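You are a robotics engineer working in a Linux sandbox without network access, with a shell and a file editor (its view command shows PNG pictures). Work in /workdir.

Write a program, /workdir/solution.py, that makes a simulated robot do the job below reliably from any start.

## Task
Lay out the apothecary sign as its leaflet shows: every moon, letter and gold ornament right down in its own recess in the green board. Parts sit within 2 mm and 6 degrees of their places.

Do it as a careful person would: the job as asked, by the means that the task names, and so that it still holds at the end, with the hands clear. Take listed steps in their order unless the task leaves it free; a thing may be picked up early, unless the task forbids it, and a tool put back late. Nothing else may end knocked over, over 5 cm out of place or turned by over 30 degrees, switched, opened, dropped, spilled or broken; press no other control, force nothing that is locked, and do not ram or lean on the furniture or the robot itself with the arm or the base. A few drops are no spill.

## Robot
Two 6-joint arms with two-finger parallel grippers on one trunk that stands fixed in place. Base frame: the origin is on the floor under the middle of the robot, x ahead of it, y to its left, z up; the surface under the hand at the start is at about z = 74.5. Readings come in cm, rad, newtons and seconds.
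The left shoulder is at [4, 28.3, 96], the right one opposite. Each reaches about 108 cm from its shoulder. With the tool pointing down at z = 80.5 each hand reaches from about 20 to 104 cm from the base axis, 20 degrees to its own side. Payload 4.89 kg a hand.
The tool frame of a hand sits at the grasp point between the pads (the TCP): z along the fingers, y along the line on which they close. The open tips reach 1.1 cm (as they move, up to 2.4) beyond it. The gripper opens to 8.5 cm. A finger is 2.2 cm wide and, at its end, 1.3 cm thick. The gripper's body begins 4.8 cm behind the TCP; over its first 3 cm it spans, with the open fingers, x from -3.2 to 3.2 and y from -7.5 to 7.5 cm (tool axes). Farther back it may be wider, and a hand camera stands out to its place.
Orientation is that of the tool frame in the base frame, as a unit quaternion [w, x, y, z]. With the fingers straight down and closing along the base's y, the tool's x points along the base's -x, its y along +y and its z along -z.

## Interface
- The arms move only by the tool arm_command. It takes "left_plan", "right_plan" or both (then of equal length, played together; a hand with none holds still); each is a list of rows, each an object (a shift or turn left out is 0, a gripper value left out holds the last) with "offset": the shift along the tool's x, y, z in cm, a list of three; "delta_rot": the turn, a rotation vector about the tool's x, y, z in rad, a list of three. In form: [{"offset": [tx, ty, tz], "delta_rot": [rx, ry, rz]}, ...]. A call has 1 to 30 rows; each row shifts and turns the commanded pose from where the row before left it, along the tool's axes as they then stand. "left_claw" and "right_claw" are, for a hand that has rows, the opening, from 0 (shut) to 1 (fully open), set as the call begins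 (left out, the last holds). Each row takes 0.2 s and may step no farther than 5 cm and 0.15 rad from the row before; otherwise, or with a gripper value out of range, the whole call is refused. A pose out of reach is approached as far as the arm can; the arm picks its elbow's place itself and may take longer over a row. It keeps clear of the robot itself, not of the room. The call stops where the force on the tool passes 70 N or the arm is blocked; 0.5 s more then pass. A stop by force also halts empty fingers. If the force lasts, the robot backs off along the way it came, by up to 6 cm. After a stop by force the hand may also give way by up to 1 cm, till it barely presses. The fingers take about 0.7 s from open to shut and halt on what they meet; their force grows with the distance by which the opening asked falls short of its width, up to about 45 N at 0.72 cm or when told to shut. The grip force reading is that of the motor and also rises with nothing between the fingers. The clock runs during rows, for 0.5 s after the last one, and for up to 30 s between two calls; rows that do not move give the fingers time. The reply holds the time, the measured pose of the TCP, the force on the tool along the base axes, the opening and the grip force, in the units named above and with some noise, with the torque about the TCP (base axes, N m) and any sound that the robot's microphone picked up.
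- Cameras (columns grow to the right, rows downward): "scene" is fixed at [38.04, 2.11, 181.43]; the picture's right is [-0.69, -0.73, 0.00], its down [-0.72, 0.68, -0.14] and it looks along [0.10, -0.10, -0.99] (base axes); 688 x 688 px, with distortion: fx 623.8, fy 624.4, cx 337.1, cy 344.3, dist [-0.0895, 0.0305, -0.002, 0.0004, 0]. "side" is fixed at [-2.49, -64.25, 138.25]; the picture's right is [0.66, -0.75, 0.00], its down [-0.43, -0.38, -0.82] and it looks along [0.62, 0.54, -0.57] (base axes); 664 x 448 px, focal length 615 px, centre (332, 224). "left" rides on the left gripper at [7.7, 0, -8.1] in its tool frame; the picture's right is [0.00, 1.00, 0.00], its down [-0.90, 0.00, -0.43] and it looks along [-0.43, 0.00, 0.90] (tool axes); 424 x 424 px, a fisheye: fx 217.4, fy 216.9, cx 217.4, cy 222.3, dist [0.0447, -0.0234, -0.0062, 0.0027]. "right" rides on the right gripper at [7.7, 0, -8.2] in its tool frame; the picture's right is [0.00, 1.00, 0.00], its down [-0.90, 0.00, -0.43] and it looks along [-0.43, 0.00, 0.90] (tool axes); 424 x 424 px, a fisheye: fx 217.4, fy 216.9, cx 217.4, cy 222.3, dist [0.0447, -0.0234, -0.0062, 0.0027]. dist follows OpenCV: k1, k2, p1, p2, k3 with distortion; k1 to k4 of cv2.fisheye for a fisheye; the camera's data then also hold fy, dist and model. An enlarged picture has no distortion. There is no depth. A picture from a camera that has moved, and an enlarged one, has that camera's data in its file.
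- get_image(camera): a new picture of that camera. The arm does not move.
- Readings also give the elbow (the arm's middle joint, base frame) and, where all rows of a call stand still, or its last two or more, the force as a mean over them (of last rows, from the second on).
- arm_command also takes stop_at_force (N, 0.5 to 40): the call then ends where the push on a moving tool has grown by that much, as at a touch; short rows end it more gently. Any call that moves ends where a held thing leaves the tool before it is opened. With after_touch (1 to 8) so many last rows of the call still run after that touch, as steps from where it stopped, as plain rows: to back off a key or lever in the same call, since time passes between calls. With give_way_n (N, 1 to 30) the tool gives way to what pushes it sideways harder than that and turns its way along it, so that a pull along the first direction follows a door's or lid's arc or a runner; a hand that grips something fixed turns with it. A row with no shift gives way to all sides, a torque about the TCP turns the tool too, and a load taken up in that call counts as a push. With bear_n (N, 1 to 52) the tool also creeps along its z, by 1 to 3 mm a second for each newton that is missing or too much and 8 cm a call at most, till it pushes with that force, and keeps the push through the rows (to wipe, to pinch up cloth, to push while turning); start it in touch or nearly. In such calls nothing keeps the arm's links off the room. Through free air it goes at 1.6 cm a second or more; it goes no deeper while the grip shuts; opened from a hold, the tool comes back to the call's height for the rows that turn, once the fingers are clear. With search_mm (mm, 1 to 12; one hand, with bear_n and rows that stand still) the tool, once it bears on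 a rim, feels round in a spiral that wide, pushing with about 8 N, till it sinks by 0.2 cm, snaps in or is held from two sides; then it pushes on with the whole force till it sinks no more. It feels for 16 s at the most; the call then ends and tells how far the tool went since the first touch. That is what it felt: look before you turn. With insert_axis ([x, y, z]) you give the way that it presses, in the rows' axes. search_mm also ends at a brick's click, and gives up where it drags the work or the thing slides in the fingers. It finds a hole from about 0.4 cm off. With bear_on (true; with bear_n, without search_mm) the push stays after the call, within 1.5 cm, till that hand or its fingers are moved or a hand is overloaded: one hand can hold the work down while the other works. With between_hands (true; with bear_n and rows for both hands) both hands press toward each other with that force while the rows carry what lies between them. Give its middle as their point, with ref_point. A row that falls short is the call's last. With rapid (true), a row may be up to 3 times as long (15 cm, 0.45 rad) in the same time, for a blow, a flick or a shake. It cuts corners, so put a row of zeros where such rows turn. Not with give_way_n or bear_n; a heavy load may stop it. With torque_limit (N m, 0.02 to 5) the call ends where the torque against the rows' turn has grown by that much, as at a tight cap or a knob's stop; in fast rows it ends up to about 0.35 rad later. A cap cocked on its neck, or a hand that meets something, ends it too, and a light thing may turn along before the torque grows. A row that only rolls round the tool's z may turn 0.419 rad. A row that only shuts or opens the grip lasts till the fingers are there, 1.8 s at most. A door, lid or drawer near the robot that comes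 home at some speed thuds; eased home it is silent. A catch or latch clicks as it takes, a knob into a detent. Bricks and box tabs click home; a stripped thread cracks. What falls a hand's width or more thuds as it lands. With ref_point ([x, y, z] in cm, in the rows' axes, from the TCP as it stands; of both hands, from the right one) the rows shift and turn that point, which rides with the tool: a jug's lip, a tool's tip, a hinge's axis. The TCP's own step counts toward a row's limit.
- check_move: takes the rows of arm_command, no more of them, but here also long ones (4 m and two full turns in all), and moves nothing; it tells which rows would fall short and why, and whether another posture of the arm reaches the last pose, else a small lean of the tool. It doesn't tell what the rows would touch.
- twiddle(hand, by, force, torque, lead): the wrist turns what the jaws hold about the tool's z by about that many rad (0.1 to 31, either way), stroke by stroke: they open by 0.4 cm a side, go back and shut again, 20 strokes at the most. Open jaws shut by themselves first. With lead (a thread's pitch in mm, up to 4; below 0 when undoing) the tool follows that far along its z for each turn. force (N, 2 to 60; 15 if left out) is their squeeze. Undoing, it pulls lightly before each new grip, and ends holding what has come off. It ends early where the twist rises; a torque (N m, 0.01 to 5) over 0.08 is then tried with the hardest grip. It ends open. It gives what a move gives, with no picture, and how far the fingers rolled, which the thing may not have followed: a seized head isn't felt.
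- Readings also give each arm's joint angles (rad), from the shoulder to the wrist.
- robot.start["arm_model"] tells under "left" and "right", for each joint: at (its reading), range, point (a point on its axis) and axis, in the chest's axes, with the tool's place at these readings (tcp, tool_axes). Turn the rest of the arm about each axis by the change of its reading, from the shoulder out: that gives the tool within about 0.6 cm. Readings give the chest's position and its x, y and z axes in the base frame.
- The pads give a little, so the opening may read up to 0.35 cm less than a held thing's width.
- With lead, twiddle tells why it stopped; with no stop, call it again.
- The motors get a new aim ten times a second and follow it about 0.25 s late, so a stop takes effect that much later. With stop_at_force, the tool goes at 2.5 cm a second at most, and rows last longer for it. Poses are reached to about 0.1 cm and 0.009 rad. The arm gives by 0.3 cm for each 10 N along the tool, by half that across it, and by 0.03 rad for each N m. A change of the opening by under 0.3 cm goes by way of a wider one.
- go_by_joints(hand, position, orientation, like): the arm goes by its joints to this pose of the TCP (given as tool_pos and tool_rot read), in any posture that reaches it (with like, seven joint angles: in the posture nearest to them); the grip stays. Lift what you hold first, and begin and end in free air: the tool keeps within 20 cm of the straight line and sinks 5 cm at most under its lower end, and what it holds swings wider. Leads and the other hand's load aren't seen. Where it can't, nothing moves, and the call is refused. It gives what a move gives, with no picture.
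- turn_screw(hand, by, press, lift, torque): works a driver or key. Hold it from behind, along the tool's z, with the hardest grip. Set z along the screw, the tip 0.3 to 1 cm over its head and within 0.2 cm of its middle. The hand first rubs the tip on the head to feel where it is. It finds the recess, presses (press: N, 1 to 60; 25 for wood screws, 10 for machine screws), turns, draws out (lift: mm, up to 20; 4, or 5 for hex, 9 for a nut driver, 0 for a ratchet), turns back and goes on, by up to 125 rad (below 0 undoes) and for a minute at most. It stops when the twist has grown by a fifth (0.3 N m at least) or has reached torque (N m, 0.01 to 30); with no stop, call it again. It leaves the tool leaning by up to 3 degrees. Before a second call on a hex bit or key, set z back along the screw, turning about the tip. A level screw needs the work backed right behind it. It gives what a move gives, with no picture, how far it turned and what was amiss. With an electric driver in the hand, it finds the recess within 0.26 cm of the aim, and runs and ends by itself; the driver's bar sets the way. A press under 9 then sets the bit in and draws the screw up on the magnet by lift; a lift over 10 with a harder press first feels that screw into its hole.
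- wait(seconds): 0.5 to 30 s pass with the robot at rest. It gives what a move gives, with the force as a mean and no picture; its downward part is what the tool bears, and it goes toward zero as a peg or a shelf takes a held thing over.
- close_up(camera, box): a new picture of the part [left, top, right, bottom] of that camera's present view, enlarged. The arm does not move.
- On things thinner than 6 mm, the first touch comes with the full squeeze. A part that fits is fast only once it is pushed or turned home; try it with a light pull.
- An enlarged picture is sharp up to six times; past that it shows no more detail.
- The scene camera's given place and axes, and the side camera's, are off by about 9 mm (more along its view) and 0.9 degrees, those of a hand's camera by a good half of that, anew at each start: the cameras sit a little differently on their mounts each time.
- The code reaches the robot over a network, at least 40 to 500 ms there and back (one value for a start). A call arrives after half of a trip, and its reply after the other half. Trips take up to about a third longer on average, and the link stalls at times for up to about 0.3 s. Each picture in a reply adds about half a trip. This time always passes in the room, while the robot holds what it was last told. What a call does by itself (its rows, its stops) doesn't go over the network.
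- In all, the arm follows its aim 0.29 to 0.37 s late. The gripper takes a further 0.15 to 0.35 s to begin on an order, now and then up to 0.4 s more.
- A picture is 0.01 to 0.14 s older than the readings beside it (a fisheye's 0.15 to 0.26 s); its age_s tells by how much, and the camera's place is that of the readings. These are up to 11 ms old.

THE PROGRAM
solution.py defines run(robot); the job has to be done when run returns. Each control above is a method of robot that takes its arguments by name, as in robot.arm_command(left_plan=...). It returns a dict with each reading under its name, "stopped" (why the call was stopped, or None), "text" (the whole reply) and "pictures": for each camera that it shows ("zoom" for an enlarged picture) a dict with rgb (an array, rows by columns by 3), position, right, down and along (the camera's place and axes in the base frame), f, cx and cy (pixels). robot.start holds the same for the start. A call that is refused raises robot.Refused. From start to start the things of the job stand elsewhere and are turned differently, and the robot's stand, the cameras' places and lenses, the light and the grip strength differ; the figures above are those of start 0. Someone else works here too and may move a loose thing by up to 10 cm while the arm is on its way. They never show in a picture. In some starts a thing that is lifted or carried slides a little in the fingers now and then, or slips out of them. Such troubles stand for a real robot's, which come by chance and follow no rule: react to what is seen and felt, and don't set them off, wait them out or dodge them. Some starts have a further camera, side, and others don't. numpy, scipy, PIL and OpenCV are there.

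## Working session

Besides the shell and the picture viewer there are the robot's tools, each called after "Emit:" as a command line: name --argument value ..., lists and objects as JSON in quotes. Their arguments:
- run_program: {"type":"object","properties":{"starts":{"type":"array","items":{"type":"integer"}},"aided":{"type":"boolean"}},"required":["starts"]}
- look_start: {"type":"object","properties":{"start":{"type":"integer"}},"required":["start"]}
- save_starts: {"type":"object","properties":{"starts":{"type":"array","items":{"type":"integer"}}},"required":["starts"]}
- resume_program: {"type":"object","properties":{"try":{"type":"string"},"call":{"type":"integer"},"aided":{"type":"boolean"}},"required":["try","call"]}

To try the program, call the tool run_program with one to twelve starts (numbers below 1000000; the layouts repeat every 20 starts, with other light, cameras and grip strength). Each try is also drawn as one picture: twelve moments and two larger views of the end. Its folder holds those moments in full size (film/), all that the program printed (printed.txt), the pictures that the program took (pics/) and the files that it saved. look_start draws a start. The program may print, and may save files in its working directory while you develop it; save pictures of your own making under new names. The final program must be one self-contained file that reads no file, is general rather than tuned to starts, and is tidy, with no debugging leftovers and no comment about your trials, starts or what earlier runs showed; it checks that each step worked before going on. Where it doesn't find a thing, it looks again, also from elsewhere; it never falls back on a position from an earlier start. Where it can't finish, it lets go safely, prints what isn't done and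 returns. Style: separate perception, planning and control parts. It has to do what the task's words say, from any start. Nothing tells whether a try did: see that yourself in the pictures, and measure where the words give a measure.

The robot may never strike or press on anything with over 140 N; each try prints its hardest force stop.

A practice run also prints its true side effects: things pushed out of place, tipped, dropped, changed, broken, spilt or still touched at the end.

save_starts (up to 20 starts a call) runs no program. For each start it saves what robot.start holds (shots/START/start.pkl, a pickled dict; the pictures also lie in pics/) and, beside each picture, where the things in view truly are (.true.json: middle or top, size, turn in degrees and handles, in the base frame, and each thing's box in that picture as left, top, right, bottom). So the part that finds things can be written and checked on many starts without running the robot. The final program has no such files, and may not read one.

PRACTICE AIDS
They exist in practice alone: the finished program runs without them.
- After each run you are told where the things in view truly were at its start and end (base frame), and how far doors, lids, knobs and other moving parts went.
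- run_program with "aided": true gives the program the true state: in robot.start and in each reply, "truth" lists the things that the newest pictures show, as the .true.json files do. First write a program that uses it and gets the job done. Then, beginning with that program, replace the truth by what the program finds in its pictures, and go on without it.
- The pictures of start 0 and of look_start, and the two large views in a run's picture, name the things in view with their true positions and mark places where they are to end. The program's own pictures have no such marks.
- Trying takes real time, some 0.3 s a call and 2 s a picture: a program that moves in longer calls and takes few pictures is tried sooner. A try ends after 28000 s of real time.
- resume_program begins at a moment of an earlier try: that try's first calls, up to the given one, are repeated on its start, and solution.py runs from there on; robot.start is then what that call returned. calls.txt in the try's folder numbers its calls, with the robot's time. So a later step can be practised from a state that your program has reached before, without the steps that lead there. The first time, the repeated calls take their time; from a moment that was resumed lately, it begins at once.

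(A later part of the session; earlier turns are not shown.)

```bash
cd /workdir && cat src/40_plan.py
```

```text
# ======================================================================================
# Planning. A hand's frame is at its grasp point, with z up the fingers, y along the line
# on which they close, and the camera on the side of -x.
# ======================================================================================

SHOULDERS = {"left": np.array([4, 28.3]), "right": np.array([4, -28.3])}
LEAST_REACH, REACH = 35, 92  # of a wrist, from the middle of its range
RANGE_MIDDLES = {"left": np.array([4, 42, 94]), "right": np.array([4, -42, 94])}
WRIST, WRIST_OFFSET = np.array([0, 0, 24]), 10  # its place, and its distance from the joint before
TWIST_LIMIT = 2.8  # of a hand's yaw from the direction of its arm
LEAN_LIMIT = 1.23
FULL_OPENING = 8.5
PAD_WIDTH, FINGER_THICKNESS = 2.2, 1.3
APPROACH_GAP = 0.4  # the least by which the fingers open wider than a part to take it
RELEASE_GAP = 0.32  # and by how much to leave it in its recess
SET_DOWN_GAP = 0.8  # or on the table
LOOK_HEIGHT = 10.0  # of the grasp point over the table, to look and to travel empty
SEARCH_HEIGHT = 24.0  # to look widely
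CARRY_HEIGHT = 2.9  # of a carried part's underside over the table
SET_ASIDE_COST = 4.0
SLIGHT_TILT = 0.17  # up to which a part is handled as a level one
# Height of the fingertips over a part's underside, how deep they take it into its recess,
# the hand's lean and the cost. Held high, it lets the fingertips' taper pass a close
# neighbour; a leaning hand gets it away from the leaflet, but only to set it aside.
LEVEL_STYLES = ((0.55, 0.38, 0, 0), (0.78, 0.25, 0, 1), (0.6, 0, 0.3, 0.5), (0.6, 0, -0.3, 0.5))
# Heights of the fingertips over the table at which to take a tumbled part.
TIP_HEIGHTS = (0.12, 0.3, 0.55, 0.85, 1.22, 1.4, 1.65, 1.95, 2.3, 2.8, 3.4, 4.1)


@dataclass
class Table:
    """What is known of the things on the table."""
    board: np.ndarray
    leaflet: np.ndarray = None
    loose: list = field(default_factory=list)
    filled: list = field(default_factory=list)
    brushed: set = field(default_factory=set)
    extent: np.ndarray = None  # a polygon that is surely on the table

    @property
    def height(self):
        return self.board[2, 3] - BOARD_THICKNESS

    @property
    def empty(self):
        return [seat for seat in SEATS if seat not in self.filled]

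    @property
    def parts(self):
        return self.loose + [Part(seat.shape, self.board @ seat.pose) for seat in self.filled]

    def over_board(self, points, by=0):
        """Which of these points lie over the board, this far inside its outline."""
        return distance_to(BOARD_OUTLINE, carry(inverse(self.board), points)[:, :2]) < -by

    def on_board(self, part):
        return self.over_board(part.outline(), 0.2).any()

    def support(self, part):
        """The height of the table or of the board's top if a part lies level on it, else None."""
        z = self.board[2, 3] if self.on_board(part) else self.height
        leans = tilt_of(part.pose) > 0.07 or any(
            other.shape is not part.shape and part.overlaps(other) for other in self.loose)
        return z if abs(part.pose[2, 3] - z) < 0.17 and not leans else None

    def lies_flat(self, part):
        """Whether a part rests on the table itself."""
        return self.support(part) == self.height

    def stance(self, part):
        """The pose by which to take a part, without a tilt too slight to be sure of."""
        if tilt_of(part.pose) > SLIGHT_TILT:
            return part.pose
        return levelled(part.pose, self.support(part))

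    def protrusion(self, seat, part):
        """By how much a part, as seen, stands too high in this seat; endless if not in it."""
        miss = inverse(self.board @ seat.pose) @ part.pose
        laps = 2 * np.pi / part.shape.period if part.shape.period else 0
        if (part.shape is not seat.shape or apart(miss, np.eye(4)) > 0.4 or abs(miss[2, 3]) > 0.5
                or abs(wrap(laps * yaw_of(miss))) > 0.15 * laps or tilt_of(miss) > 0.4):
            return np.inf
        return carry(miss, part.shape.outline)[:, 2].max()

    def unexplained(self, readings, part):
        """Those readings of a part that cannot be of another known one, nor in the ground."""
        def above_ground(points):
            floor = self.height + (BOARD_THICKNESS - RECESS_DEPTH) * self.over_board(points, 0.3)
            return (points[:, 2] > floor - 0.35).all()

        return [seen for seen in readings if above_ground(carry(seen.pose, skin(seen.shape)[0]))
                and not any(other.holds(carry(seen.pose, seen.shape.centre))
                            for other in self.parts if other is not part)]

    def recognise(self, part, views, spot):
        """The best reading, if any, of a part in any posture near a spot."""
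        shape = part.shape
        readings = self.unexplained(find_tumbled(views, shape, spot), part)
        if not shape.gold and not sort_out(readings, [shape], 0.7):
            others = [other for other in self.parts if other is not part]
            readings += self.unexplained(find_pale(views, shape, spot, others), part)
        return sort_out(readings, [shape], 0.35 if shape.gold else 0.58)

    def note_fingers(self, pose, opening):
        """Keep in mind the seated parts that fingers at this pose may have brushed."""
        self.brushed.update(seat for seat in self.filled if clearance(
            pose, opening, Part(seat.shape, self.board @ seat.pose).brim()) < 0.2)

    def note(self, sightings):
        """Take sightings of parts on the table into what is known; gives the known parts."""
        wanted, noted = [seat.shape for seat in self.empty], []
        for seen in sort_out([part for part in sightings if self.lies_flat(part)], wanted, 0.72):
            twins = [part for part in self.loose if part.shape is seen.shape]
            known = min((part for part in twins if part not in noted), default=None,
                        key=lambda part: apart(part.pose, seen.pose))
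            if known is None or (apart(known.pose, seen.pose) > 12
                                 and len(twins) < wanted.count(seen.shape)):
                self.loose.append(known := seen)
            known.adopt(seen)
            noted.append(known)
        return noted

    def leaflet_points(self):
        if self.leaflet is None:
            return np.zeros((0, 3))
        face = np.meshgrid(np.linspace(-0.5, 0.5, 43) * LEAFLET_WIDTH,
                           np.linspace(0, LEAFLET_HEIGHT, 30))
        return carry(self.leaflet @ LEAFLET_FACE, np.stack(face, -1).reshape(-1, 2))

    def low_points(self, without):
        """Points on the top edges of the board and of all parts but one."""
        points = [part.brim() for part in self.parts if part is not without]
        points.append(carry(self.board, trace_loops([BOARD_OUTLINE], 0.25)[0]))
        points.append(carry(self.board, at_height(trace_loops(BEADING, 0.25)[0], BEADING_HEIGHT)))
        return np.concatenate(points)

    def ground_points(self, spot, half):
        """Points on the table and on the board's top, in a square about a pose."""
        marks = np.arange(-half, half, 0.5)
        grid = np.stack(np.meshgrid(marks, marks), -1).reshape(-1, 2) + spot[:2, 3]
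        return np.c_[grid, self.height + BOARD_THICKNESS * self.over_board(grid)]


def tip_depth(opening):
    """How far the fingertips reach past the grasp point; they swing on a linkage."""
    return np.sqrt(5.715 ** 2 - (opening / 2 - 0.49) ** 2) - 3.27


def hand_blocks(opening, load):
    """The hand as blocks that rise without end: x from, x to, |y| from, |y| to, lowest z."""
    pad, half, tip = PAD_WIDTH / 2, opening / 2, -tip_depth(opening)
    blocks = [[-pad, pad, half, half + 1.1, tip],  # fingertips
              [-pad, pad, half, half + FINGER_THICKNESS, tip + 0.3],  # fingers
              [-1.9, 1.9, half, half + 4, tip + 3],  # linkage
              [-3.2, 3.2, 0, min(half + 5, 7.5), 4.8],  # body
              [-10.5, 0, 0, 3, 6],  # camera
              [-6, 6, 0, 6, 12]]  # wrist
    return np.array(blocks + [[-load, load, 0, load, tip - 1]] * (load > 0))


def hand_corners(opening):
    blocks = [*hand_blocks(opening, 0), [-11.5, 11.5, 0, 11.5, WRIST[2]]]  # with the arm's end
    return np.array([(x, side * y, z) for x0, x1, _, y, z in blocks
                     for x in (x0, x1) for side in (1, -1)])


def clearance(pose, opening, points, load=0):
    """The least level gap between these points and the hand, as it comes down to this pose
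    with a load of this radius."""
    x, y, z = carry(inverse(pose), points).T[:, :, None]
    x0, x1, y0, y1, lowest = hand_blocks(opening, load).T
    dx, dy = np.maximum(x0 - x, x - x1), np.maximum(y0 - abs(y), abs(y) - y1)
    gaps = np.hypot(np.maximum(dx, 0), np.maximum(dy, 0)) + np.minimum(np.maximum(dx, dy), 0)
    return float(gaps[z > lowest - 0.08].min(initial=10))


def bearing(side, pose):
    x, y = pose[:2, 3] - SHOULDERS[side]
    return np.arctan2(y, x)


def twist(side, pose):
    return wrap(yaw_of(pose) - bearing(side, pose))


def stretch(side, pose):
    return float(np.linalg.norm(carry(pose, WRIST) - RANGE_MIDDLES[side]))


def nearer_side(pose):
    return "left" if pose[1, 3] > 0 else "right"


def reaches(side, pose):
    """Whether a hand can take this pose. As it leans outward, the joint before its wrist sinks."""
    inward, _, up = (level(0, 0, 0, -bearing(side, pose @ rigid(WRIST))) @ pose)[:3, 2]
    joint_height = WRIST[2] * up + WRIST_OFFSET * min(inward, 0) / np.hypot(inward, up)
    return (LEAST_REACH < stretch(side, pose) < REACH and abs(twist(side, pose)) < TWIST_LIMIT
            and joint_height > 7.5)


def eased(side, pose, z):
    """A pose nearby that is easier for the arm: upright, and nearer the middle of its range."""
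    pose = levelled(pose, z)
    outward = np.clip((LEAST_REACH + REACH) / 2 - stretch(side, pose), -3, 3)
    return rigid(carry(level(0, 0, 0, bearing(side, pose)), [outward, 0])) @ pose


@dataclass(eq=False)
class Grasp:
    pose: np.ndarray  # the hand in the part's frame
    width: float
    depth: float  # to which the part can be taken into its recess; 0 if not at all
    merit: float


def pad_contact(x, y, middle, half):
    """Where two pads of this half width touch an outline: the lower and upper y, the lever
    with which they resist a turn of the part, and the x at which they bear."""
    between = abs(x - middle) < half
    x, y = x[between], y[between]
    lower, upper = x[y < y.min() + 0.025], x[y > y.max() - 0.025]
    lever = min(lower.max() - upper.min(), upper.max() - lower.min())
    bearing_at = (max(lower.min(), upper.min()) + min(lower.max(), upper.max())) / 2
    return y.min(), y.max(), lever, bearing_at


@lru_cache(None)
def grasps_of(shape):
    """The grasps by a part's edges in which it stays as it lay, also if the aim is a little off."""
    points = trace_loops([shape.outline], 0.02)[0]
    grasps = []
    for yaw in np.radians(np.arange(0, 180, 2 if shape.period else 10)):
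        back = level(0, 0, 0, -yaw)
        x, y, _ = carry(back, points).T
        balance = carry(back, shape.centre)[0]
        for middle in 0.15 * (np.round(balance / 0.15) + np.arange(-8, 9)):
            narrow, true, wide = (pad_contact(x, y, middle, PAD_WIDTH / 2 + error)
                                  for error in (-0.2, 0, 0.2))
            low, high, _, bearing_at = true
            slope = (wide[1] - wide[0] - narrow[1] + narrow[0]) / 0.4
            merit = (min(narrow[2], wide[2], 0.9) - 0.5 * slope
                     - 0.25 * abs(bearing_at - balance) - 0.15 * abs(middle - bearing_at))
            if merit < -0.15 or high - low > 7:
                continue
            for (tips, depth, lean, cost), flip in product(LEVEL_STYLES, (0, np.pi)):
                pose = (inverse(back) @ level(middle, (low + high) / 2, tips, flip)
                        @ rigid((-0.7 * lean * abs(lean), 0, 0), (0, lean, 0))
                        @ rigid((0, 0, tip_depth(high - low))))
                grasps.append(Grasp(pose, high - low, depth if merit > 0.15 else 0, merit - cost))
    return sorted(grasps, key=lambda grasp: -grasp.merit)


def closing_lines(shape):
    """On which lines to close on a part: across its faces, or as when it lies level."""
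    lines = [np.array([0, 0, 1])]
    for grasp in grasps_of(shape):
        if np.abs(np.array(lines) @ grasp.pose[:3, 1]).max() < np.cos(0.15):
            lines.append(grasp.pose[:3, 1])
    return lines


def purchase(points):
    """How two pads bear on a part's surface, given in the frame of the fingertips: the lower and
    upper y, and how firmly they hold it also if the aim is a little off. None if they do not."""
    x, y, z = points.T
    narrow, wide = ((abs(x) < PAD_WIDTH / 2 + error) & (z > -error / 2) for error in (-0.12, 0.2))
    if narrow.sum() < 10:
        return None
    low, high = y[narrow].min(), y[narrow].max()
    lower, upper = (points[narrow & touching][:, ::2] @ circle(1, 8).T
                    for touching in (y < low + 0.03, y > high - 0.03))
    levers = (upper.max(0) - lower.min(0)).reshape(2, -1).min(0)
    merit = (min(levers.min(), 0.2) + min(levers.max(), 1.0) - 0.5
             - 1.5 * (np.ptp(y[wide]) - (high - low)))
    return (low, high, merit) if merit > -0.15 and high - low < 7 else None


def grasps_from_above(part, table_height):
    """The grasps of a part in any posture by a hand that is about upright."""
    points, up = skin(part.shape, 0.1)[0], part.pose[2, :3]
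    lines = [line for line in closing_lines(part.shape) if abs(line @ up) < 0.65]
    for line, pitch in product(lines, (0, 0.35, -0.35, 0.7, -0.7)):
        across = np.cross(line, up) / np.sqrt(1 - (line @ up) ** 2)
        frame = rigid(part.shape.centre)
        frame[:3, :3] = np.c_[across, line, np.cross(across, line)]
        frame = frame @ rigid(turn=(0, pitch, 0))
        local, (x_up, _, z_up, z) = carry(inverse(frame), points), (part.pose @ frame)[2]
        floor = table_height - z + abs(x_up) * PAD_WIDTH / 2
        for aside, height in product(np.linspace(-1.6, 1.6, 9), TIP_HEIGHTS):
            tips = np.array([aside, 0, (floor + height - x_up * aside) / z_up])
            if local[:, 2].max() - tips[2] < 3 and (contact := purchase(local - tips)):
                low, high, merit = contact
                merit -= abs(aside) / 10 + abs(pitch * line[2])  # set on a corner, it would roll
                pose = frame @ rigid(tips + [0, (low + high) / 2, tip_depth(high - low)])
                for flip in (0, np.pi):
                    yield Grasp(pose @ level(0, 0, 0, flip), high - low, 0, merit)


def laying(shape, held, opening):
    """The pose in which to set a held part on the plane z = 0: as nearly face up as the hand
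    can lean without touching much before the part, and a little deeper than that can go. A part
    that is held by its faces has to stand when it is let go, as it lies on a finger."""
    toward = level(0, 0, 0, np.arctan2(held[1, 2], held[0, 2]))
    leans = np.linspace(0, min(tilt_of(held), LEAN_LIMIT), 23)
    ups = carry(toward, np.c_[np.sin(leans), 0 * leans, np.cos(leans)])
    part_low = (carry(held, shape.body) @ ups.T).min(0)
    hand_low = (hand_corners(opening + SET_DOWN_GAP) @ ups.T).min(0) - 0.12
    best = np.argmax(leans - (1 + 5 * abs(held[1, 2])) * np.maximum(part_low - hand_low - 0.1, 0))
    pose = rigid(turn=-leans[best] * toward[:3, 1]) @ held
    pose[:3, 3] = 0, 0, pose[2, 3] - min(part_low[best] + 0.3, hand_low[best])
    return level(0, 0, 0, -yaw_of(pose)) @ pose


def drawn_out(pose):
    """A leaning hand's pose, drawn level out from under what it has set down: a finger that
    went up along its length would stand that up again."""
    return rigid(3 * pose[:3, 2] * [1, 1, 0.05]) @ pose


def righting_grasps(table, part):
    """The grasps of a part that lies aslant, on its side or face down, rated also by how far
    toward face up they let it be set down. From face down that takes two goes."""
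    shape, grasps = part.shape, []
    for grasp in grasps_from_above(part, table.height):
        lean = tilt_of(part.pose @ grasp.pose)
        laid = laying(shape, shape.face_up(inverse(grasp.pose)), grasp.width)
        margin = shape.tipping - tilt_of(laid) - max(carry(laid, shape.body)[:, 2].min(), 0) / 2
        if lean < 0.75 and margin > -0.75:
            grasps.append(replace(grasp, merit=grasp.merit - lean ** 2 + 3 * min(margin - 0.4, 0)))
    return sorted(grasps, key=lambda grasp: -grasp.merit)


class Room:
    """Rates poses of a hand near one spot by the room that is left around it. A leaning hand
    sweeps wider than an upright one; what is not over the floor is left out."""

    def __init__(self, table, spot, without, leaning=False, floor=0):
        def within(points, radius):
            return points[np.linalg.norm(points[:, :2] - spot[:2, 3], axis=1) < radius]

        reach = 14 if leaning else 8
        low = np.concatenate([table.low_points(without), table.ground_points(spot, reach - 2)])
        self.low = within(low[low[:, 2] > floor], reach)
        self.leaflet = within(table.leaflet_points(), 2 * reach)

    def gap(self, pose, opening):
        return min(clearance(pose, opening, self.low), clearance(pose, opening, self.leaflet) - 0.7)

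    def cost(self, side, pose, opening):
        gap = self.gap(pose, opening) if reaches(side, pose) else 0
        if gap < 0.03:
            return np.inf
        return (2 * max(0.6 - gap, 0) + 0.1 * max(1.5 - gap, 0) + 0.02 * twist(side, pose) ** 2
                + 0.01 * stretch(side, pose))


@dataclass
class Plan:
    side: str
    grasp: Grasp
    opening: float  # with which to come down on the part
    place: np.ndarray  # the part's pose in the board's frame; None if it has to be set aside
    score: float


def plan_transfer(table, part, seat, tried):
    """The best way to take a part up and, in the same grasp if there is one, to its seat.
    Grasps like those that have been tried in vain count for less."""
    tumbled = tilt_of(part.pose) > SLIGHT_TILT
    grasps = righting_grasps(table, part) if tumbled else grasps_of(part.shape)
    at_part = Room(table, part.pose, part, leaning=tumbled)
    at_seat = Room(table, table.board @ seat.pose, part)
    turns = np.arange(0, 2 * np.pi - 0.01, part.shape.period or np.pi / 6)
    places = [seat.pose @ level(0, 0, 0, turn) for turn in turns]
    best = None
    for grasp, side in product(grasps, SHOULDERS):
        if best and grasp.merit - (0 if grasp.depth else SET_ASIDE_COST) < best.score:
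            continue
        pose, opening = part.pose @ grasp.pose, grasp.width + APPROACH_GAP
        alike = np.cos([yaw_of(grasp.pose) - yaw_of(other.pose) for other in tried])
        score = grasp.merit - np.sum(0.3 * alike ** 20 + 0.1 * (alike + 1))
        score -= at_part.cost(side, pose, opening)
        if score <= (best.score if best else -np.inf):
            continue
        released = raised(table.board, RECESS_DEPTH - grasp.depth)
        costs = [at_seat.cost(side, released @ place @ grasp.pose, grasp.width + RELEASE_GAP)
                 if grasp.depth else np.inf for place in places]
        score -= min(*costs, SET_ASIDE_COST)
        if best is None or score > best.score:
            opening += np.clip(at_part.gap(pose, opening) - 0.2, 0, 1.2 if tumbled else 0.6)
            place = places[np.argmin(costs)] if min(costs) < SET_ASIDE_COST else None
            best = Plan(side, grasp, opening, place, score)
    return best


def free_spot(table, part, seat, side, held, opening):
    """A hand's pose in which to set a held part on the open table: if it comes to lie level,
    in reach of the hand nearer to its seat, and turned as far toward that as this hand allows."""
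    taken = np.concatenate([table.low_points(part), table.leaflet_points() - [7, 0, 0]])
    (x0, y0), (x1, y1) = table.extent.min(0), table.extent.max(0)
    spots = np.stack(np.meshgrid(np.arange(x0, x1), np.arange(y0, y1)), -1).reshape(-1, 2)
    spots = spots[~table.over_board(spots)]
    laid = laying(part.shape, held, opening)
    hand = laid @ inverse(held)
    roll = 3 * tilt_of(laid)  # how far it may go as it falls flat
    room = np.minimum(cKDTree(taken[:, :2]).query(spots)[0] - part.shape.radius,
                      -distance_to(table.extent, spots) - 1 - roll).clip(max=2.5 + roll)
    middle = RANGE_MIDDLES[side if roll > 0.3 else nearer_side(table.board @ seat.pose)]
    beyond = np.linalg.norm(spots - middle[:2], axis=1) > REACH - 4
    order = np.argsort(0.04 * np.linalg.norm(spots - part.pose[:2, 3], axis=1) - room + 5 * beyond)
    turns = np.arange(-6, 6) * np.pi / 6
    for spot in spots[order[room[order] > 0.3]]:
        there = Room(table, level(*spot, 0, 0), part, leaning=True, floor=table.height)
        poses = [level(*spot, table.height, yaw_of(table.board) + turn) @ hand for turn in turns]
        costs = np.array([max(there.cost(side, stop, opening + SET_DOWN_GAP)
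                              for stop in (pose, drawn_out(pose))) for pose in poses])
        if costs.min() < 1.2:
            return poses[np.argmin(costs + 0.2 * abs(turns) * (tilt_of(laid) < 0.1))]
    return None


def plan_drag(table, part):
    """A short level shift that takes a part away from what hems it in."""
    body = part.body()
    footprint = hull_of(body[:, :2])
    points = np.concatenate([table.low_points(part), table.leaflet_points() - [3, 0, 0]])
    points = points[(points[:, 2] > body[:, 2].min() + 0.3)
                    & (np.linalg.norm(points - part.pose[:3, 3], axis=1) < 12), :2]

    def room(shift):
        beyond = max(distance_to(table.extent, part.pose[:2, 3] + shift), 0)
        return distance_to(footprint + shift, points).min(initial=2.5) - beyond

    shift = max(circle(2.5), key=lambda shift: sum(room(shift * step / 4) for step in range(1, 5)))
    return at_height(shift, 0)


def between(side, start, goal, pace):
    """Poses in even steps to the goal, turning the way that keeps the twist within limits."""
    shift = goal[:3, 3] - start[:3, 3]
    turn = twist(side, goal) - twist(side, start) + wrap(bearing(side, goal) - bearing(side, start))
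    tilt0, tilt1 = (turn_of(inverse(levelled(pose)) @ pose) for pose in (start, goal))
    angle = abs(turn) + np.linalg.norm(tilt1 - tilt0)
    count = int(np.ceil(max(np.linalg.norm(shift) / pace, angle / 0.14, 1)))
    return [level(*(start[:3, 3] + share * shift), yaw_of(start) + share * turn)
            @ rigid(turn=tilt0 + share * (tilt1 - tilt0))
            for share in np.arange(1, count + 1) / count]


def route(table, side, start, goal, opening, load):
    """Stops on the way to a goal: straight there, or by a detour in front of the leaflet."""
    points, ways = table.leaflet_points(), []
    for back in (0, 4, 8, 14, 22):
        shift = rigid((-back, 0, 0))
        stops = [shift @ start, shift @ goal, goal] if back else [goal]
        poses = [pose for a, b in zip([start] + stops, stops) for pose in between(side, a, b, 2)]
        gaps = np.array([clearance(pose, opening, points, load) for pose in poses])
        ways.append((np.sum(np.maximum(2.5 - gaps, 0) ** 3) + 0.2 * back, stops))
        if gaps.min() > 2.5:
            break
    return min(ways, key=lambda way: way[0])[1]


def first_clear(table, side, poses, opening, load=0):
    """The first of these poses that is in reach and well clear of the leaflet, else the best."""
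    points = table.leaflet_points()
    return max(poses, key=lambda pose: (reaches(side, pose),
                                        min(clearance(pose, opening, points, load), 2)))


def ring_about(table, side, spot):
    """The poses that are free from which to see a spot from above and from several sides."""
    points = table.leaflet_points()
    poses = [level(*spot[:2, 3], table.height + LOOK_HEIGHT, bearing(side, spot) + turn)
             @ rigid((ahead, 0, 0))
             for turn, ahead in ((-1.6, -9), (-0.8, -9), (0, -9), (0, 5), (0.8, -9), (1.6, -9))]
    return [pose for pose in poses
            if reaches(side, pose) and clearance(pose, FULL_OPENING, points) > 2]


def vantage(table, side, spot, height):
    """A pose from which to look down on a spot, drawn back as far as need be."""
    pose = level(*spot[:2, 3], table.height + height, bearing(side, spot))
    return first_clear(table, side, [pose @ rigid((-back, 0, 0)) for back in range(0, 30, 2)],
                       FULL_OPENING)
```

```bash
cd /workdir && cat src/50_control.py
```

```text
# ======================================================================================
# Control
# ======================================================================================

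FLIP = rigid(turn=(0, np.pi, 0))  # from a hand's frame to its tool frame, and back
ROWS_PER_CALL = 30
POSE_SCATTER = 0.035  # with which the arm reaches a commanded pose


class Camera:
    def __init__(self, robot, name):
        self.robot, self.name = robot, name
        self.lens = robot.start["pictures"][name]
        self.error = np.eye(4)

    def whole(self):
        return View(self.robot.get_image(camera=self.name)["pictures"][self.name], self.error)

    def close_up(self, spot, radius, reported=None):
        """An enlarged view of a level disc; the whole view if the disc is out of it."""
        pose = (camera_pose(self.lens) if reported is None else reported) @ self.error
        pixels = to_pixels(self.lens, carry(inverse(pose), spot + at_height(circle(radius), 0)))
        size = np.array(self.lens["rgb"].shape[1::-1])
        low, high = np.clip(pixels.min(0), 0, size), np.clip(pixels.max(0) + 1, 0, size)
        if (high - low).min() < 20:
            return self.whole()
        reply = self.robot.close_up(camera=self.name, box=[int(edge) for edge in (*low, *high)])
        return View(reply["pictures"]["zoom"], self.error)


class Hand:
    """One arm. Rows are relative to the commanded pose, which is followed here as the aim."""

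    def __init__(self, robot, side):
        self.robot, self.side, self.reply = robot, side, robot.start
        self.bias = np.zeros(3)  # what the readings lack to agree with the pictures' data
        self.camera = Camera(robot, side)
        self.mount = inverse(self.pose) @ camera_pose(self.camera.lens)
        self.aim, self.aim_variance = self.pose, 0.2 ** 2
        self.stopped = False  # whether something cut its last motion short

    def reading(self, name):
        return self.reply[f"{self.side}_{name}"]

    @property
    def pose(self):
        w, x, y, z = self.reading("tool_rot")
        turn = Rotation.from_quat([x, y, z, w]).as_rotvec()
        return rigid(self.reading("tool_pos") + self.bias, turn) @ FLIP

    @property
    def opening(self):
        return float(self.reading("gripper_width"))

    @property
    def force(self):
        return np.array(self.reply.get(f"{self.side}_mean force", self.reading("ft_force")))

    def pose_in(self, view):
        """The pose as a picture's data give it, which is finer than the readings."""
        return view.reported @ inverse(self.mount)

    def learn_mount(self, poses, views):
        """Tell the camera's place from the readings' bias, by views at several turns."""
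        cameras = [view.reported for view in views]
        terms = np.concatenate([np.c_[camera[:3, :3], -np.eye(3, 2)] for camera in cameras])
        gaps = np.concatenate([pose[:3, 3] - camera[:3, 3] for pose, camera in zip(poses, cameras)])
        solution = np.linalg.lstsq(terms, gaps, rcond=None)[0]
        turns = [(inverse(camera) @ pose)[:3, :3] for pose, camera in zip(poses, cameras)]
        self.mount = inverse(rigid(solution[:3], Rotation.from_matrix(turns).mean().as_rotvec()))
        self.bias[:2] += solution[3:]
        self.aim = rigid((*solution[3:], 0)) @ self.aim

    def look(self, spot, radius):
        return self.camera.close_up(np.asarray(spot), radius, self.pose @ self.mount)

    def look_past(self, spot, radius, held=np.zeros((0, 3))):
        """A view without what the gripper, and points of a held part in its frame, hide."""
        view = self.look(spot, radius)
        wide = self.opening / 2 + FINGER_THICKNESS + 0.3
        corners = np.array([(-1.4, wide, -2.7), (1.4, wide, -2.7), (-2.2, wide + 3, 1),
                            (-3.5, 7.5, 4.8), (3.5, 7.5, 4.8)])
        hiding = np.concatenate([corners, corners * [1, -1, 1], held])
        view.ignore(carry(self.pose_in(view), hiding))
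        return view

    def command(self, rows, opening=None, **options):
        if opening is not None:
            options[f"{self.side}_claw"] = float(np.clip(opening / FULL_OPENING, 0, 1))
        self.reply = self.robot.arm_command(**{f"{self.side}_plan": rows}, **options)
        return not self.reply["stopped"]

    def follow(self, poses, opening=None, **options):
        """Go through these poses. True if nothing stopped the hand; it is at rest either way."""
        steps = [inverse(a @ FLIP) @ b @ FLIP for a, b in zip([self.aim] + poses, poses)]
        rows = [{"offset": step[:3, 3].tolist(), "delta_rot": turn_of(step).tolist()}
                for step in steps]
        self.stopped = not all(self.command(rows[first:first + ROWS_PER_CALL], opening, **options)
                               for first in range(0, len(rows), ROWS_PER_CALL))
        if self.stopped:
            self.reply = self.robot.wait(seconds=0.6)
        return not self.stopped

    def move(self, *stops, pace=4.0, opening=None, **options):
        """Go through free air, coming to rest at each stop. True if the hand got there."""
        poses = []
        for start, stop in zip((self.aim,) + stops, stops):
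            poses += between(self.side, start, stop, pace) + [stop] * 2
        free = self.follow(poses, opening, **options)
        miss = inverse(stops[-1]) @ self.pose
        error = max(np.linalg.norm(miss[:3, 3]), 17 * np.linalg.norm(turn_of(miss)))
        if not free or error > 0.5:
            self.aim, self.aim_variance = self.pose, 0.1 ** 2
            return free and error < 1
        self.aim_variance += (0.002 * apart(self.aim, stops[-1])) ** 2 + 0.01 ** 2
        trust = self.aim_variance / (self.aim_variance + POSE_SCATTER ** 2)
        self.aim = stops[-1] @ rigid(trust * miss[:3, 3], 0.25 * turn_of(miss))
        self.aim_variance *= 1 - trust
        return True

    def advance(self, goal, force, pace):
        """Go straight to a pose nearby, or till something resists. True if nothing did."""
        way = (goal - self.aim)[:3, 3]
        poses = between(self.side, self.aim, goal, pace) + [goal] * 3
        free = self.follow(poses, stop_at_force=force)
        short = 0 if free else (goal - self.pose)[:3, 3] @ way / (way @ way + 1e-9)
        self.aim = rigid(-short * way) @ goal
        return free

    def lower(self, z, force, pace):
        return self.advance(lifted_to(self.aim, z), force, pace)

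    def wipe(self, shift, force):
        """Go sideways while pressing down with this force."""
        poses = between(self.side, self.aim, rigid(shift) @ self.aim, 0.25)
        self.follow([self.aim] * 4 + poses, bear_n=force)
        self.aim, self.aim_variance = self.pose, 0.2 ** 2

    def rise(self, z):
        """Go up to this height, if the hand is below it; straight up where the arm can. True if
        it got there."""
        return (self.aim[2, 3] > z - 0.1 or self.move(lifted_to(self.aim, z), pace=1.5)
                or not self.stopped and self.move(eased(self.side, self.aim, z), pace=1.5))

    def retreat(self, back, z):
        """Draw the fingers back to a pose nearby, then go up to this height."""
        self.move(back, lifted_to(back, max(z, back[2, 3])), pace=1.5)

    def grip(self, opening):
        self.command([{}] * 6, opening)
```

```bash
cd /workdir && cat src/60_job.py
```

```text
# ======================================================================================
# The job
# ======================================================================================

TABLE_GUESS = 74.5
PARKING = {"left": level(28, 55, 100, 0), "right": level(28, -55, 100, 0)}
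SQUEEZE = 0.85  # by which the opening asked falls short of a part's width
ATTEMPTS = 10  # at one seat in one round
# Turn, pitch, roll and height of the hand for the views that calibrate its camera.
CALIBRATION_VIEWS = [(0, 0, 0, 15), (1.9, 0, 0, 8), (0.7, 0.35, 0, 10), (0, -0.4, 0, 12),
                     (-0.7, 0, 0.3, 11), (-1.9, 0, 0, 8)]
# Where a hand that carries a part may stand to see its recess, from where it is over that.
RECESS_VIEWS = [(5.5, 0, 0), (4.5, 0, 1), (3.5, 0, 2), (2, 0, 3), (0, 0, 4)]
# Where, in the hand's frame, to feel for a recess when the rim gives no hint.
PROBES = 0.09 * np.array([(1, 0, 0), (-1, 0, 0), (0, 1, 0), (0, -1, 0), (0, 0, 0)])


class Stuck(Exception):
    """The job cannot go on."""


@dataclass
class Hold:
    """A part between the fingers."""
    hand: Hand
    part: Part
    seat: Seat
    grasp: Grasp
    pose: np.ndarray  # of the part in the hand's frame

    @property
    def kept(self):
        return self.hand.opening > self.grasp.width - 0.5

    def body(self):
        """Points that span the part, in the hand's frame."""
        return carry(self.pose, 1.1 * self.part.shape.body)

    def hand_for(self, pose, z):
        """The hand's pose that puts the part over this pose with its underside at this height."""
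        return levelled(pose, z) @ inverse(self.pose)


class Job:
    def __init__(self, robot):
        self.scene = Camera(robot, "scene")
        self.hands = {side: Hand(robot, side) for side in PARKING}
        self.table = Table(level(62, 0, TABLE_GUESS + BOARD_THICKNESS, -np.pi / 2))
        self.first_view = None  # of the scene, before anything was touched
        self.hold = None

    # ---- Getting about -----------------------------------------------------------------

    def go(self, hand, goal, opening=None):
        """Go to a pose round the leaflet, rising before anything else."""
        load = self.hold.part.shape.radius if self.hold and self.hold.hand is hand else 0
        if not hand.rise(min(goal[2, 3], self.table.height + LOOK_HEIGHT)):
            return False
        stops = route(self.table, hand.side, hand.aim, goal, max(hand.opening, opening or 0), load)
        return hand.move(*stops, pace=2.5 if load else 4.0, opening=opening)

    def park(self, but=None):
        for hand in self.hands.values():
            if hand is not but and apart(hand.aim, PARKING[hand.side]) > 2:
                self.go(hand, PARKING[hand.side])

    def travel(self, hand, goal, opening=FULL_OPENING):
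        """Take an empty hand to a pose, with the other one out of the way."""
        self.park(but=hand)
        return self.go(hand, goal, opening)

    def nearer_hand(self, pose):
        return self.hands[nearer_side(pose)]

    # ---- Finding the board and the leaflet, and calibrating the cameras ------------------

    def sight_board(self):
        """Find the board roughly, with the scene camera or else with a hand's."""
        table = self.table
        self.park()
        middle = level(60, 0, table.board[2, 3], 0)
        whole = self.scene.whole()
        self.first_view = self.first_view or whole
        board = find_board(whole, middle, 45, table.empty)
        leaflet = find_leaflet(whole, table.height)
        table.leaflet = table.leaflet if leaflet is None else leaflet
        for hand in self.hands.values():
            if board is None:
                self.travel(hand, level(52, 0, 108, 0), opening=1)
                board = find_board(hand.look_past(middle[:3, 3], 35), middle, 45, table.empty)
        if board is None:
            raise Stuck("the board is not to be seen")
        table.board = levelled(board, middle[2, 3])

    def calibrate_hand(self, hand):
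        """Find how a hand's camera sits; gives the board's pose as that camera sees it."""
        for _ in range(3):
            board, views, poses = self.table.board, [], []
            for turn, pitch, roll, height in CALIBRATION_VIEWS:
                pose = level(*board[:2, 3], board[2, 3] + height, bearing(hand.side, board) + turn)
                self.travel(hand, pose @ rigid(turn=(roll, pitch, 0)), opening=1)
                views.append(hand.look_past(board[:3, 3], height / 2 + 9))
                poses.append(hand.pose)
            hand.learn_mount(poses, views)
            seen = find_board(views[0], board, 28, self.table.empty)
            if seen is not None:
                error, board, worst = calibrate(views, seen, self.table.empty)
                if worst < 0.06:
                    hand.camera.error = error
                    return board
            self.sight_board()
        raise Stuck(f"the {hand.side} hand's camera cannot be calibrated")

    def calibrate_cameras(self):
        table = self.table
        boards = [self.calibrate_hand(hand) for hand in self.hands.values()]
        table.board = levelled(boards[-1], np.mean([board[2, 3] for board in boards]))
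        for hand, board in zip(self.hands.values(), boards):  # make both agree on its height
            camera = raised(hand.mount @ hand.camera.error, table.board[2, 3] - board[2, 3])
            hand.camera.error = inverse(hand.mount) @ camera
        self.park()
        view = self.scene.close_up(table.board[:3, 3], 22)
        seen = find_board(view, table.board, 24, table.empty)
        if seen is not None and apart(seen, table.board) < 4:
            seen = align([view], seen, BoardEdges(table.empty), FREE, 0.4).pose
            self.scene.error = inverse(view.reported) @ table.board @ inverse(seen) @ view.pose

    # ---- Finding the parts -------------------------------------------------------------

    def survey(self):
        """Find the board, the leaflet and the parts on the table with the scene camera."""
        table, found = self.table, []
        self.sight_board()
        for x, y in product((45, 79), (-45, -15, 15, 45)):
            view = self.scene.close_up(np.array([x, y, table.height + 1]), 26)
            found += find_parts(view, level(x, y, table.height, 0), 17)
        table.loose = [part for part in table.loose if not table.lies_flat(part)]
        table.loose = sort_out([*table.loose, *filter(table.lies_flat, found)],
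                               [seat.shape for seat in table.empty])
        known = [part.outline() for part in table.loose] + [carry(table.board, BOARD_OUTLINE)]
        known += [] if table.extent is None else [at_height(table.extent, 0)]
        table.extent = hull_of(np.concatenate(known)[:, :2])

    def measure(self, hand, part):
        """Update the height and tilt of a part that is about where it is thought to be, by close
        views from where the hand is and from a step aside. True if it is there."""
        table, spot, radius = self.table, part.pose[:3, 3] + [0, 0, 1], part.shape.radius + 2
        first = hand.look(spot, radius)
        steps = [(8, 0, 0), (3, 8, 0), (3, -8, 0), (-3, 8, 0), (-7, 0, 0)]
        poses = [hand.aim @ rigid(step) for step in steps]
        self.travel(hand, first_clear(table, hand.side, poses, FULL_OPENING))
        sunk = table.on_board(part) and part.pose[2, 3] < table.board[2, 3] - RECESS_DEPTH / 2
        seen = triangulate([first, hand.look(spot, radius)],
                           part.shape.sunk if sunk else part.shape, part.pose, 0.5)
        if seen.likeness > 0.62:
            part.adopt(seen)
        return seen.likeness > 0.62

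    def examine(self, part, spot):
        """Look from all round for a part in any posture at a spot. True if it is there."""
        table, views = self.table, []
        spot = level(*spot[:2], table.height + 1.3 + table.over_board(spot[None])[0], 0)
        hand = self.nearer_hand(spot)
        for pose in ring_about(table, hand.side, spot):
            if self.travel(hand, pose):
                views.append(hand.look(spot[:3, 3], part.shape.radius + 4))
        seen = table.recognise(part, views, spot[:3, 3]) if len(views) > 1 else []
        if seen:
            part.adopt(seen[0])
        return bool(seen)

    def search(self, part):
        """Look for a part that has come to lie on other things or has tumbled over, at the
        spots that the scene camera suggests. True if it is found; its pose is then new."""
        table = self.table
        self.park()
        around = level(*part.pose[:2, 3], table.board[2, 3] + 0.3, 0)
        found = find_parts(self.scene.close_up(around[:3, 3], 22), around, 14, [part.shape])
        twins = [other for other in table.parts if other.shape is part.shape and other is not part]
        found = [seen for seen in found if all(apart(seen.pose, twin.pose) > 1 for twin in twins)]
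        spots = [seen.pose[:3, 3] for seen in sort_out(found, [part.shape])]
        whole = self.scene.whole()
        for other in table.parts:
            if other is not part:
                whole.ignore(carry(other.pose, other.shape.body * [1.1, 1.1, 1]))
        changes = find_changes(whole, self.first_view, around, part.shape.gold)
        changes = [spot for spot in changes if distance_to(table.extent, spot[:2]) < 15]
        spots += sorted(changes, key=lambda spot: np.linalg.norm(spot - around[:3, 3]))[:4]
        return any(self.examine(part, spot) for spot in spots)

    def scan(self, hand, pose, around, half):
        """Look from a pose at a square of the table; gives the parts that lie flat there."""
        table = self.table
        self.travel(hand, pose)
        view = hand.look(np.r_[around[:2, 3], table.height + 1], half + 3)
        return table.note(find_parts(view, level(*around[:2, 3], table.height, 0), half))

    def locate(self, hand, part, near_view):
        """Look for a part where it should be, then ever more widely; forget it if it is gone."""
        table = self.table
        if table.lies_flat(part):
            found = part in self.scan(hand, near_view, part.pose, 5)
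        else:
            self.travel(hand, near_view)
            found = self.measure(hand, part) or self.examine(part, part.pose[:3, 3])
        if not found:
            far_view = vantage(table, hand.side, part.pose, SEARCH_HEIGHT)
            found = part in self.scan(hand, far_view, part.pose, 14) or self.search(part)
        if not found:
            table.loose.remove(part)
        return found

    def sweep_table(self, shape):
        """Search the whole table with the hand cameras till a part of this shape is known."""
        table = self.table
        for y, x in product((0, 24, 48, -24, -48), (52, 74)):
            around = level(x, y, table.height, 0)
            hand = self.nearer_hand(around)
            seen = self.scan(hand, vantage(table, hand.side, around, SEARCH_HEIGHT), around, 14)
            if any(part.shape is shape for part in seen):
                return
        if self.search(part := Part(shape, table.board)):
            table.loose.append(part)

    def part_for(self, seat):
        """A loose part for this seat: one that lies on the board, else the nearest."""
        table = self.table
        for search in (lambda: None, self.survey, lambda: self.sweep_table(seat.shape)):
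            search()
            parts = [part for part in table.loose if part.shape is seat.shape]
            if parts:
                return min(parts, key=lambda part: (not table.on_board(part),
                                                    apart(part.pose, table.board @ seat.pose)))
        return None

    # ---- Handling a part ---------------------------------------------------------------

    def touch(self, hand, part):
        """Set the shut fingertips lightly on a part; gives how much higher it is than thought."""
        table = self.table
        top = part.body()[:, 2].max() + tip_depth(0)
        middle = carry(part.pose, [0, 0, part.shape.height / 2])
        poses = [level(*middle[:2], top, yaw_of(hand.aim) + turn) for turn in (0, 1.6, -1.6, 3.1)]
        pose = first_clear(table, hand.side, poses, 0)
        if not (self.travel(hand, lifted_to(pose, max(table.height + LOOK_HEIGHT, top + 3)), 0)
                and hand.move(raised(pose, 0.8), pace=2)):
            return np.inf
        hand.lower(top - 0.15 - 0.7 * part.shape.radius * np.sin(tilt_of(part.pose)), 6, pace=0.12)
        return hand.pose[2, 3] - top

    def drag(self, hand, part):
        """Slide a part that cannot be grasped into more room, under the fingertips."""
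        if self.touch(hand, part) < 1:
            shift = plan_drag(self.table, part)
            hand.wipe(shift, 4)
            part.pose = rigid(shift) @ part.pose
        hand.rise(self.table.height + LOOK_HEIGHT)

    def pick(self, part, seat, plan):
        """Close the fingers on a part. True if they hold it."""
        hand, grasp = self.hands[plan.side], plan.grasp
        pose = part.pose @ grasp.pose
        above = pose @ rigid((0, 0, 1.5 + 2 * tilt_of(pose)))
        self.table.note_fingers(pose, plan.opening)
        if (self.travel(hand, lifted_to(above, self.table.height + LOOK_HEIGHT), plan.opening)
                and hand.move(above, pace=2) and hand.advance(pose, 4, pace=0.25)):
            hand.grip(grasp.width - SQUEEZE)
            held = inverse(hand.pose) @ part.pose
            held = rigid((0, -(held @ grasp.pose)[1, 3], 0)) @ held  # the pads centre it
            if abs(hand.opening - grasp.width) < 0.45:
                self.hold = Hold(hand, part, seat, grasp, part.shape.face_up(held))
                return True
            hand.grip(max(plan.opening, hand.opening + RELEASE_GAP))
        hand.retreat(hand.aim @ rigid((0, 0, 2.5)), self.table.height + LOOK_HEIGHT)
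        return False

    def let_go(self, gap):
        """Open and rise, leaving the part where the hand was."""
        hold, self.hold = self.hold, None
        hand = hold.hand
        hand.grip(max(hand.opening, hold.grasp.width) + gap)
        hold.part.pose = levelled(hand.pose @ hold.pose, self.table.height)
        self.table.note_fingers(hand.pose, hand.opening)
        hand.retreat(drawn_out(hand.aim), self.table.height + LOOK_HEIGHT)

    def convey(self, goal):
        """Lift the held part and take the hand to a pose. False if the part is lost."""
        hold = self.hold
        hand, start = hold.hand, hold.hand.pose
        for _ in range(2):
            if hold.kept and not self.go(hand, goal):
                hand.grip(hold.grasp.width - SQUEEZE)
            else:
                break
        if hold.kept:
            return True
        self.let_go(RELEASE_GAP)
        back = (start - hand.pose)[:3, 3] * [1, 1, 0]  # a loss is noticed some way further on
        hold.part.pose = rigid(back * 8 / max(np.linalg.norm(back), 8)) @ hold.part.pose
        return False

    def put_down(self, goal=None):
        """Set the held part on the open table, by this pose of the hand or where there is room."""
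        table, hold = self.table, self.hold
        hand = hold.hand
        if goal is None:
            goal = free_spot(table, hold.part, hold.seat, hand.side, hold.pose, hold.grasp.width)
        if goal is None:
            goal = raised(hold.part.pose @ inverse(hold.pose), -0.3)
        hanging = hand.pose[2, 3] - carry(hand.pose, hold.body())[:, 2].min()
        z = max(goal[2, 3], table.height + hanging) + CARRY_HEIGHT + 1.5 * tilt_of(goal)
        if self.convey(lifted_to(goal, z)):
            hand.lower(goal[2, 3], 3, pace=0.2)
            self.let_go(SET_DOWN_GAP)

    def sight_recess(self, seat):
        """Measure the board afresh, close by this seat. False if it is no longer there."""
        table, hold = self.table, self.hold
        view = hold.hand.look_past((table.board @ seat.pose)[:3, 3], 6, hold.body())
        fit = align([view], table.board, BoardEdges(table.empty), LEVEL, 0.6)
        if fit.quality > 0.55:
            table.board = fit.pose
        return fit.quality > 0.55

    def check_hold(self):
        """Measure how the part lies in the hand. False if it has slid too far to trust that."""
        hold = self.hold
        hand, shape = hold.hand, hold.part.shape
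        view = hand.look((hand.pose @ hold.pose)[:3, 3] + [0, 0, 0.8], shape.radius + 1)
        expected = hand.pose_in(view) @ hold.pose
        seen = track(hold.part, view, expected)
        if seen is None:
            return False
        slide = inverse(expected) @ seen
        slide = slide if shape.period else rigid(slide[:3, 3])
        hold.pose = hold.pose @ slide
        return apart(slide, np.eye(4)) < 0.2 and abs(yaw_of(slide)) < 0.1

    def insert(self, place):
        """From over its recess, feel the held part into it. True if it went in."""
        table, hold = self.table, self.hold
        hand, nudge = hold.hand, np.zeros(3)

        def sinks(rim, depth):
            free = hand.lower(rim - depth, 12, pace=0.08) and hand.force[2] < 2
            return hand.pose[2, 3] < rim - (0.05 if free else 0.3)

        for probe in PROBES:
            if not (self.check_hold() and hold.kept):
                break
            entry = rigid(nudge) @ hold.hand_for(table.board @ place, table.board[2, 3])
            if not hand.move(lifted_to(entry, hand.aim[2, 3]), raised(entry, 0.25), pace=0.5,
                             stop_at_force=6):
                break
            if sinks(entry[2, 3], 0.2) and sinks(entry[2, 3], hold.grasp.depth):
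                return hold.kept
            push = hand.force * [1, 1, 0]
            strength = np.linalg.norm(push)
            nudge = nudge + 0.06 * push / strength if strength > 0.7 else entry[:3, :3] @ probe
            hand.rise(entry[2, 3] + 0.5)
        return False

    def deliver(self, place):
        """Take the held part to its seat. True if it was let go in the recess."""
        table, hold = self.table, self.hold
        seat = hold.seat
        source = raised(hold.hand.pose, -0.3) if table.lies_flat(hold.part) else None
        hover = hold.hand_for(table.board @ place, table.height + CARRY_HEIGHT)
        sights = [hover @ rigid(offset) for offset in RECESS_VIEWS]
        if not self.convey(first_clear(table, hold.hand.side, sights, hold.grasp.width,
                                       seat.shape.radius)):
            return False
        if not self.sight_recess(seat):
            self.put_down(source)
            self.survey()
            return False
        if not self.convey(hold.hand_for(table.board @ place, table.height + CARRY_HEIGHT)):
            return False
        if not self.insert(place):
            self.put_down()
            return False
        self.let_go(RELEASE_GAP)
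        hold.part.pose = table.board @ place
        return True

    # ---- The whole ---------------------------------------------------------------------

    def accept(self, hand, seat, part):
        """Count the seat as filled if this part, as just measured, is down in it. Where the
        pictures leave a doubt, as they do with gold, the fingers feel how high it stands."""
        table = self.table
        protrusion = table.protrusion(seat, part)
        down = protrusion < 0.22 and not part.shape.gold
        if not down and protrusion < np.inf:
            down = self.touch(hand, Part(seat.shape, table.board @ seat.pose)) < 0.11
            hand.rise(table.height + LOOK_HEIGHT)
        if down:
            table.loose.remove(part)
            table.filled.append(seat)
        return down

    def attempt(self, seat, part, tried):
        """One go at getting a part into its seat, or else to where it is easier to take."""
        table = self.table
        plan = plan_transfer(table, part, seat, tried) if table.lies_flat(part) else None
        hand = self.hands[plan.side] if plan else self.nearer_hand(part.pose)
        views = [vantage(table, hand.side, part.pose, LOOK_HEIGHT)]
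        if plan:
            views.insert(0, levelled(part.pose @ plan.grasp.pose, table.height + LOOK_HEIGHT))
        found = self.locate(hand, part, first_clear(table, hand.side, views, FULL_OPENING))
        if not found or self.accept(hand, seat, part):
            return
        lies_level = table.support(part) is not None
        part.pose = table.stance(part)
        plan = plan_transfer(table, part, seat, tried)
        if plan is None:
            return self.drag(hand, part)
        hand = self.hands[plan.side]
        if not self.pick(part, seat, plan):
            tried.append(plan.grasp)
            if len(tried) % 2 == 0:
                self.drag(hand, part)
        elif plan.place is None or not lies_level:
            self.put_down()
            tried += [plan.grasp] * (not lies_level)
        elif not (self.deliver(plan.place) and self.measure(hand, part)
                  and self.accept(hand, seat, part)):
            tried.append(plan.grasp)

    def fill(self, seat):
        """Get a part into this seat, trying afresh after each mishap."""
        tried = []
        for _ in range(ATTEMPTS):
            part = None if seat in self.table.filled else self.part_for(seat)
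            if part is None:
                return
            self.attempt(seat, part, tried)

    def review(self):
        """Look over the sign with the hands away; a seat in doubt counts as empty again."""
        table = self.table
        self.sight_board()
        view = self.scene.close_up(table.board[:3, 3], 19)
        table.board = align([view], table.board, BoardEdges(table.empty, True), LEVEL, 0.6).pose
        for seat in list(table.filled):
            pose = table.board @ seat.pose
            seen = inspect(view, seat.shape.sunk, pose, 0.3)
            if seat in table.brushed or seen.likeness < 0.45 or apart(seen.pose, pose) > 0.3:
                table.filled.remove(seat)
                table.loose.append(Part(seat.shape, pose))
        table.brushed.clear()

    def do(self):
        self.sight_board()
        self.calibrate_cameras()
        self.survey()
        for rounds_left in (2, 1, 0):
            for seat in self.table.empty:
                self.fill(seat)
            if rounds_left:
                self.review()
            if not self.table.empty:
                return

    def withdraw(self):
        """Set down anything that is still held, and take the hands away."""
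        if self.hold:
            self.put_down()
        self.park()


def run(robot):
    job = Job(robot)
    for stage in (job.do, job.withdraw):
        try:
            stage()
        except (Stuck, robot.Refused) as trouble:
            print(f"Stopped: {trouble}")
    for seat in job.table.empty:
        print(f"Not done: the {seat.shape.name} is not in its recess.")
    if not job.table.empty:
        print("The sign is laid out.")
```

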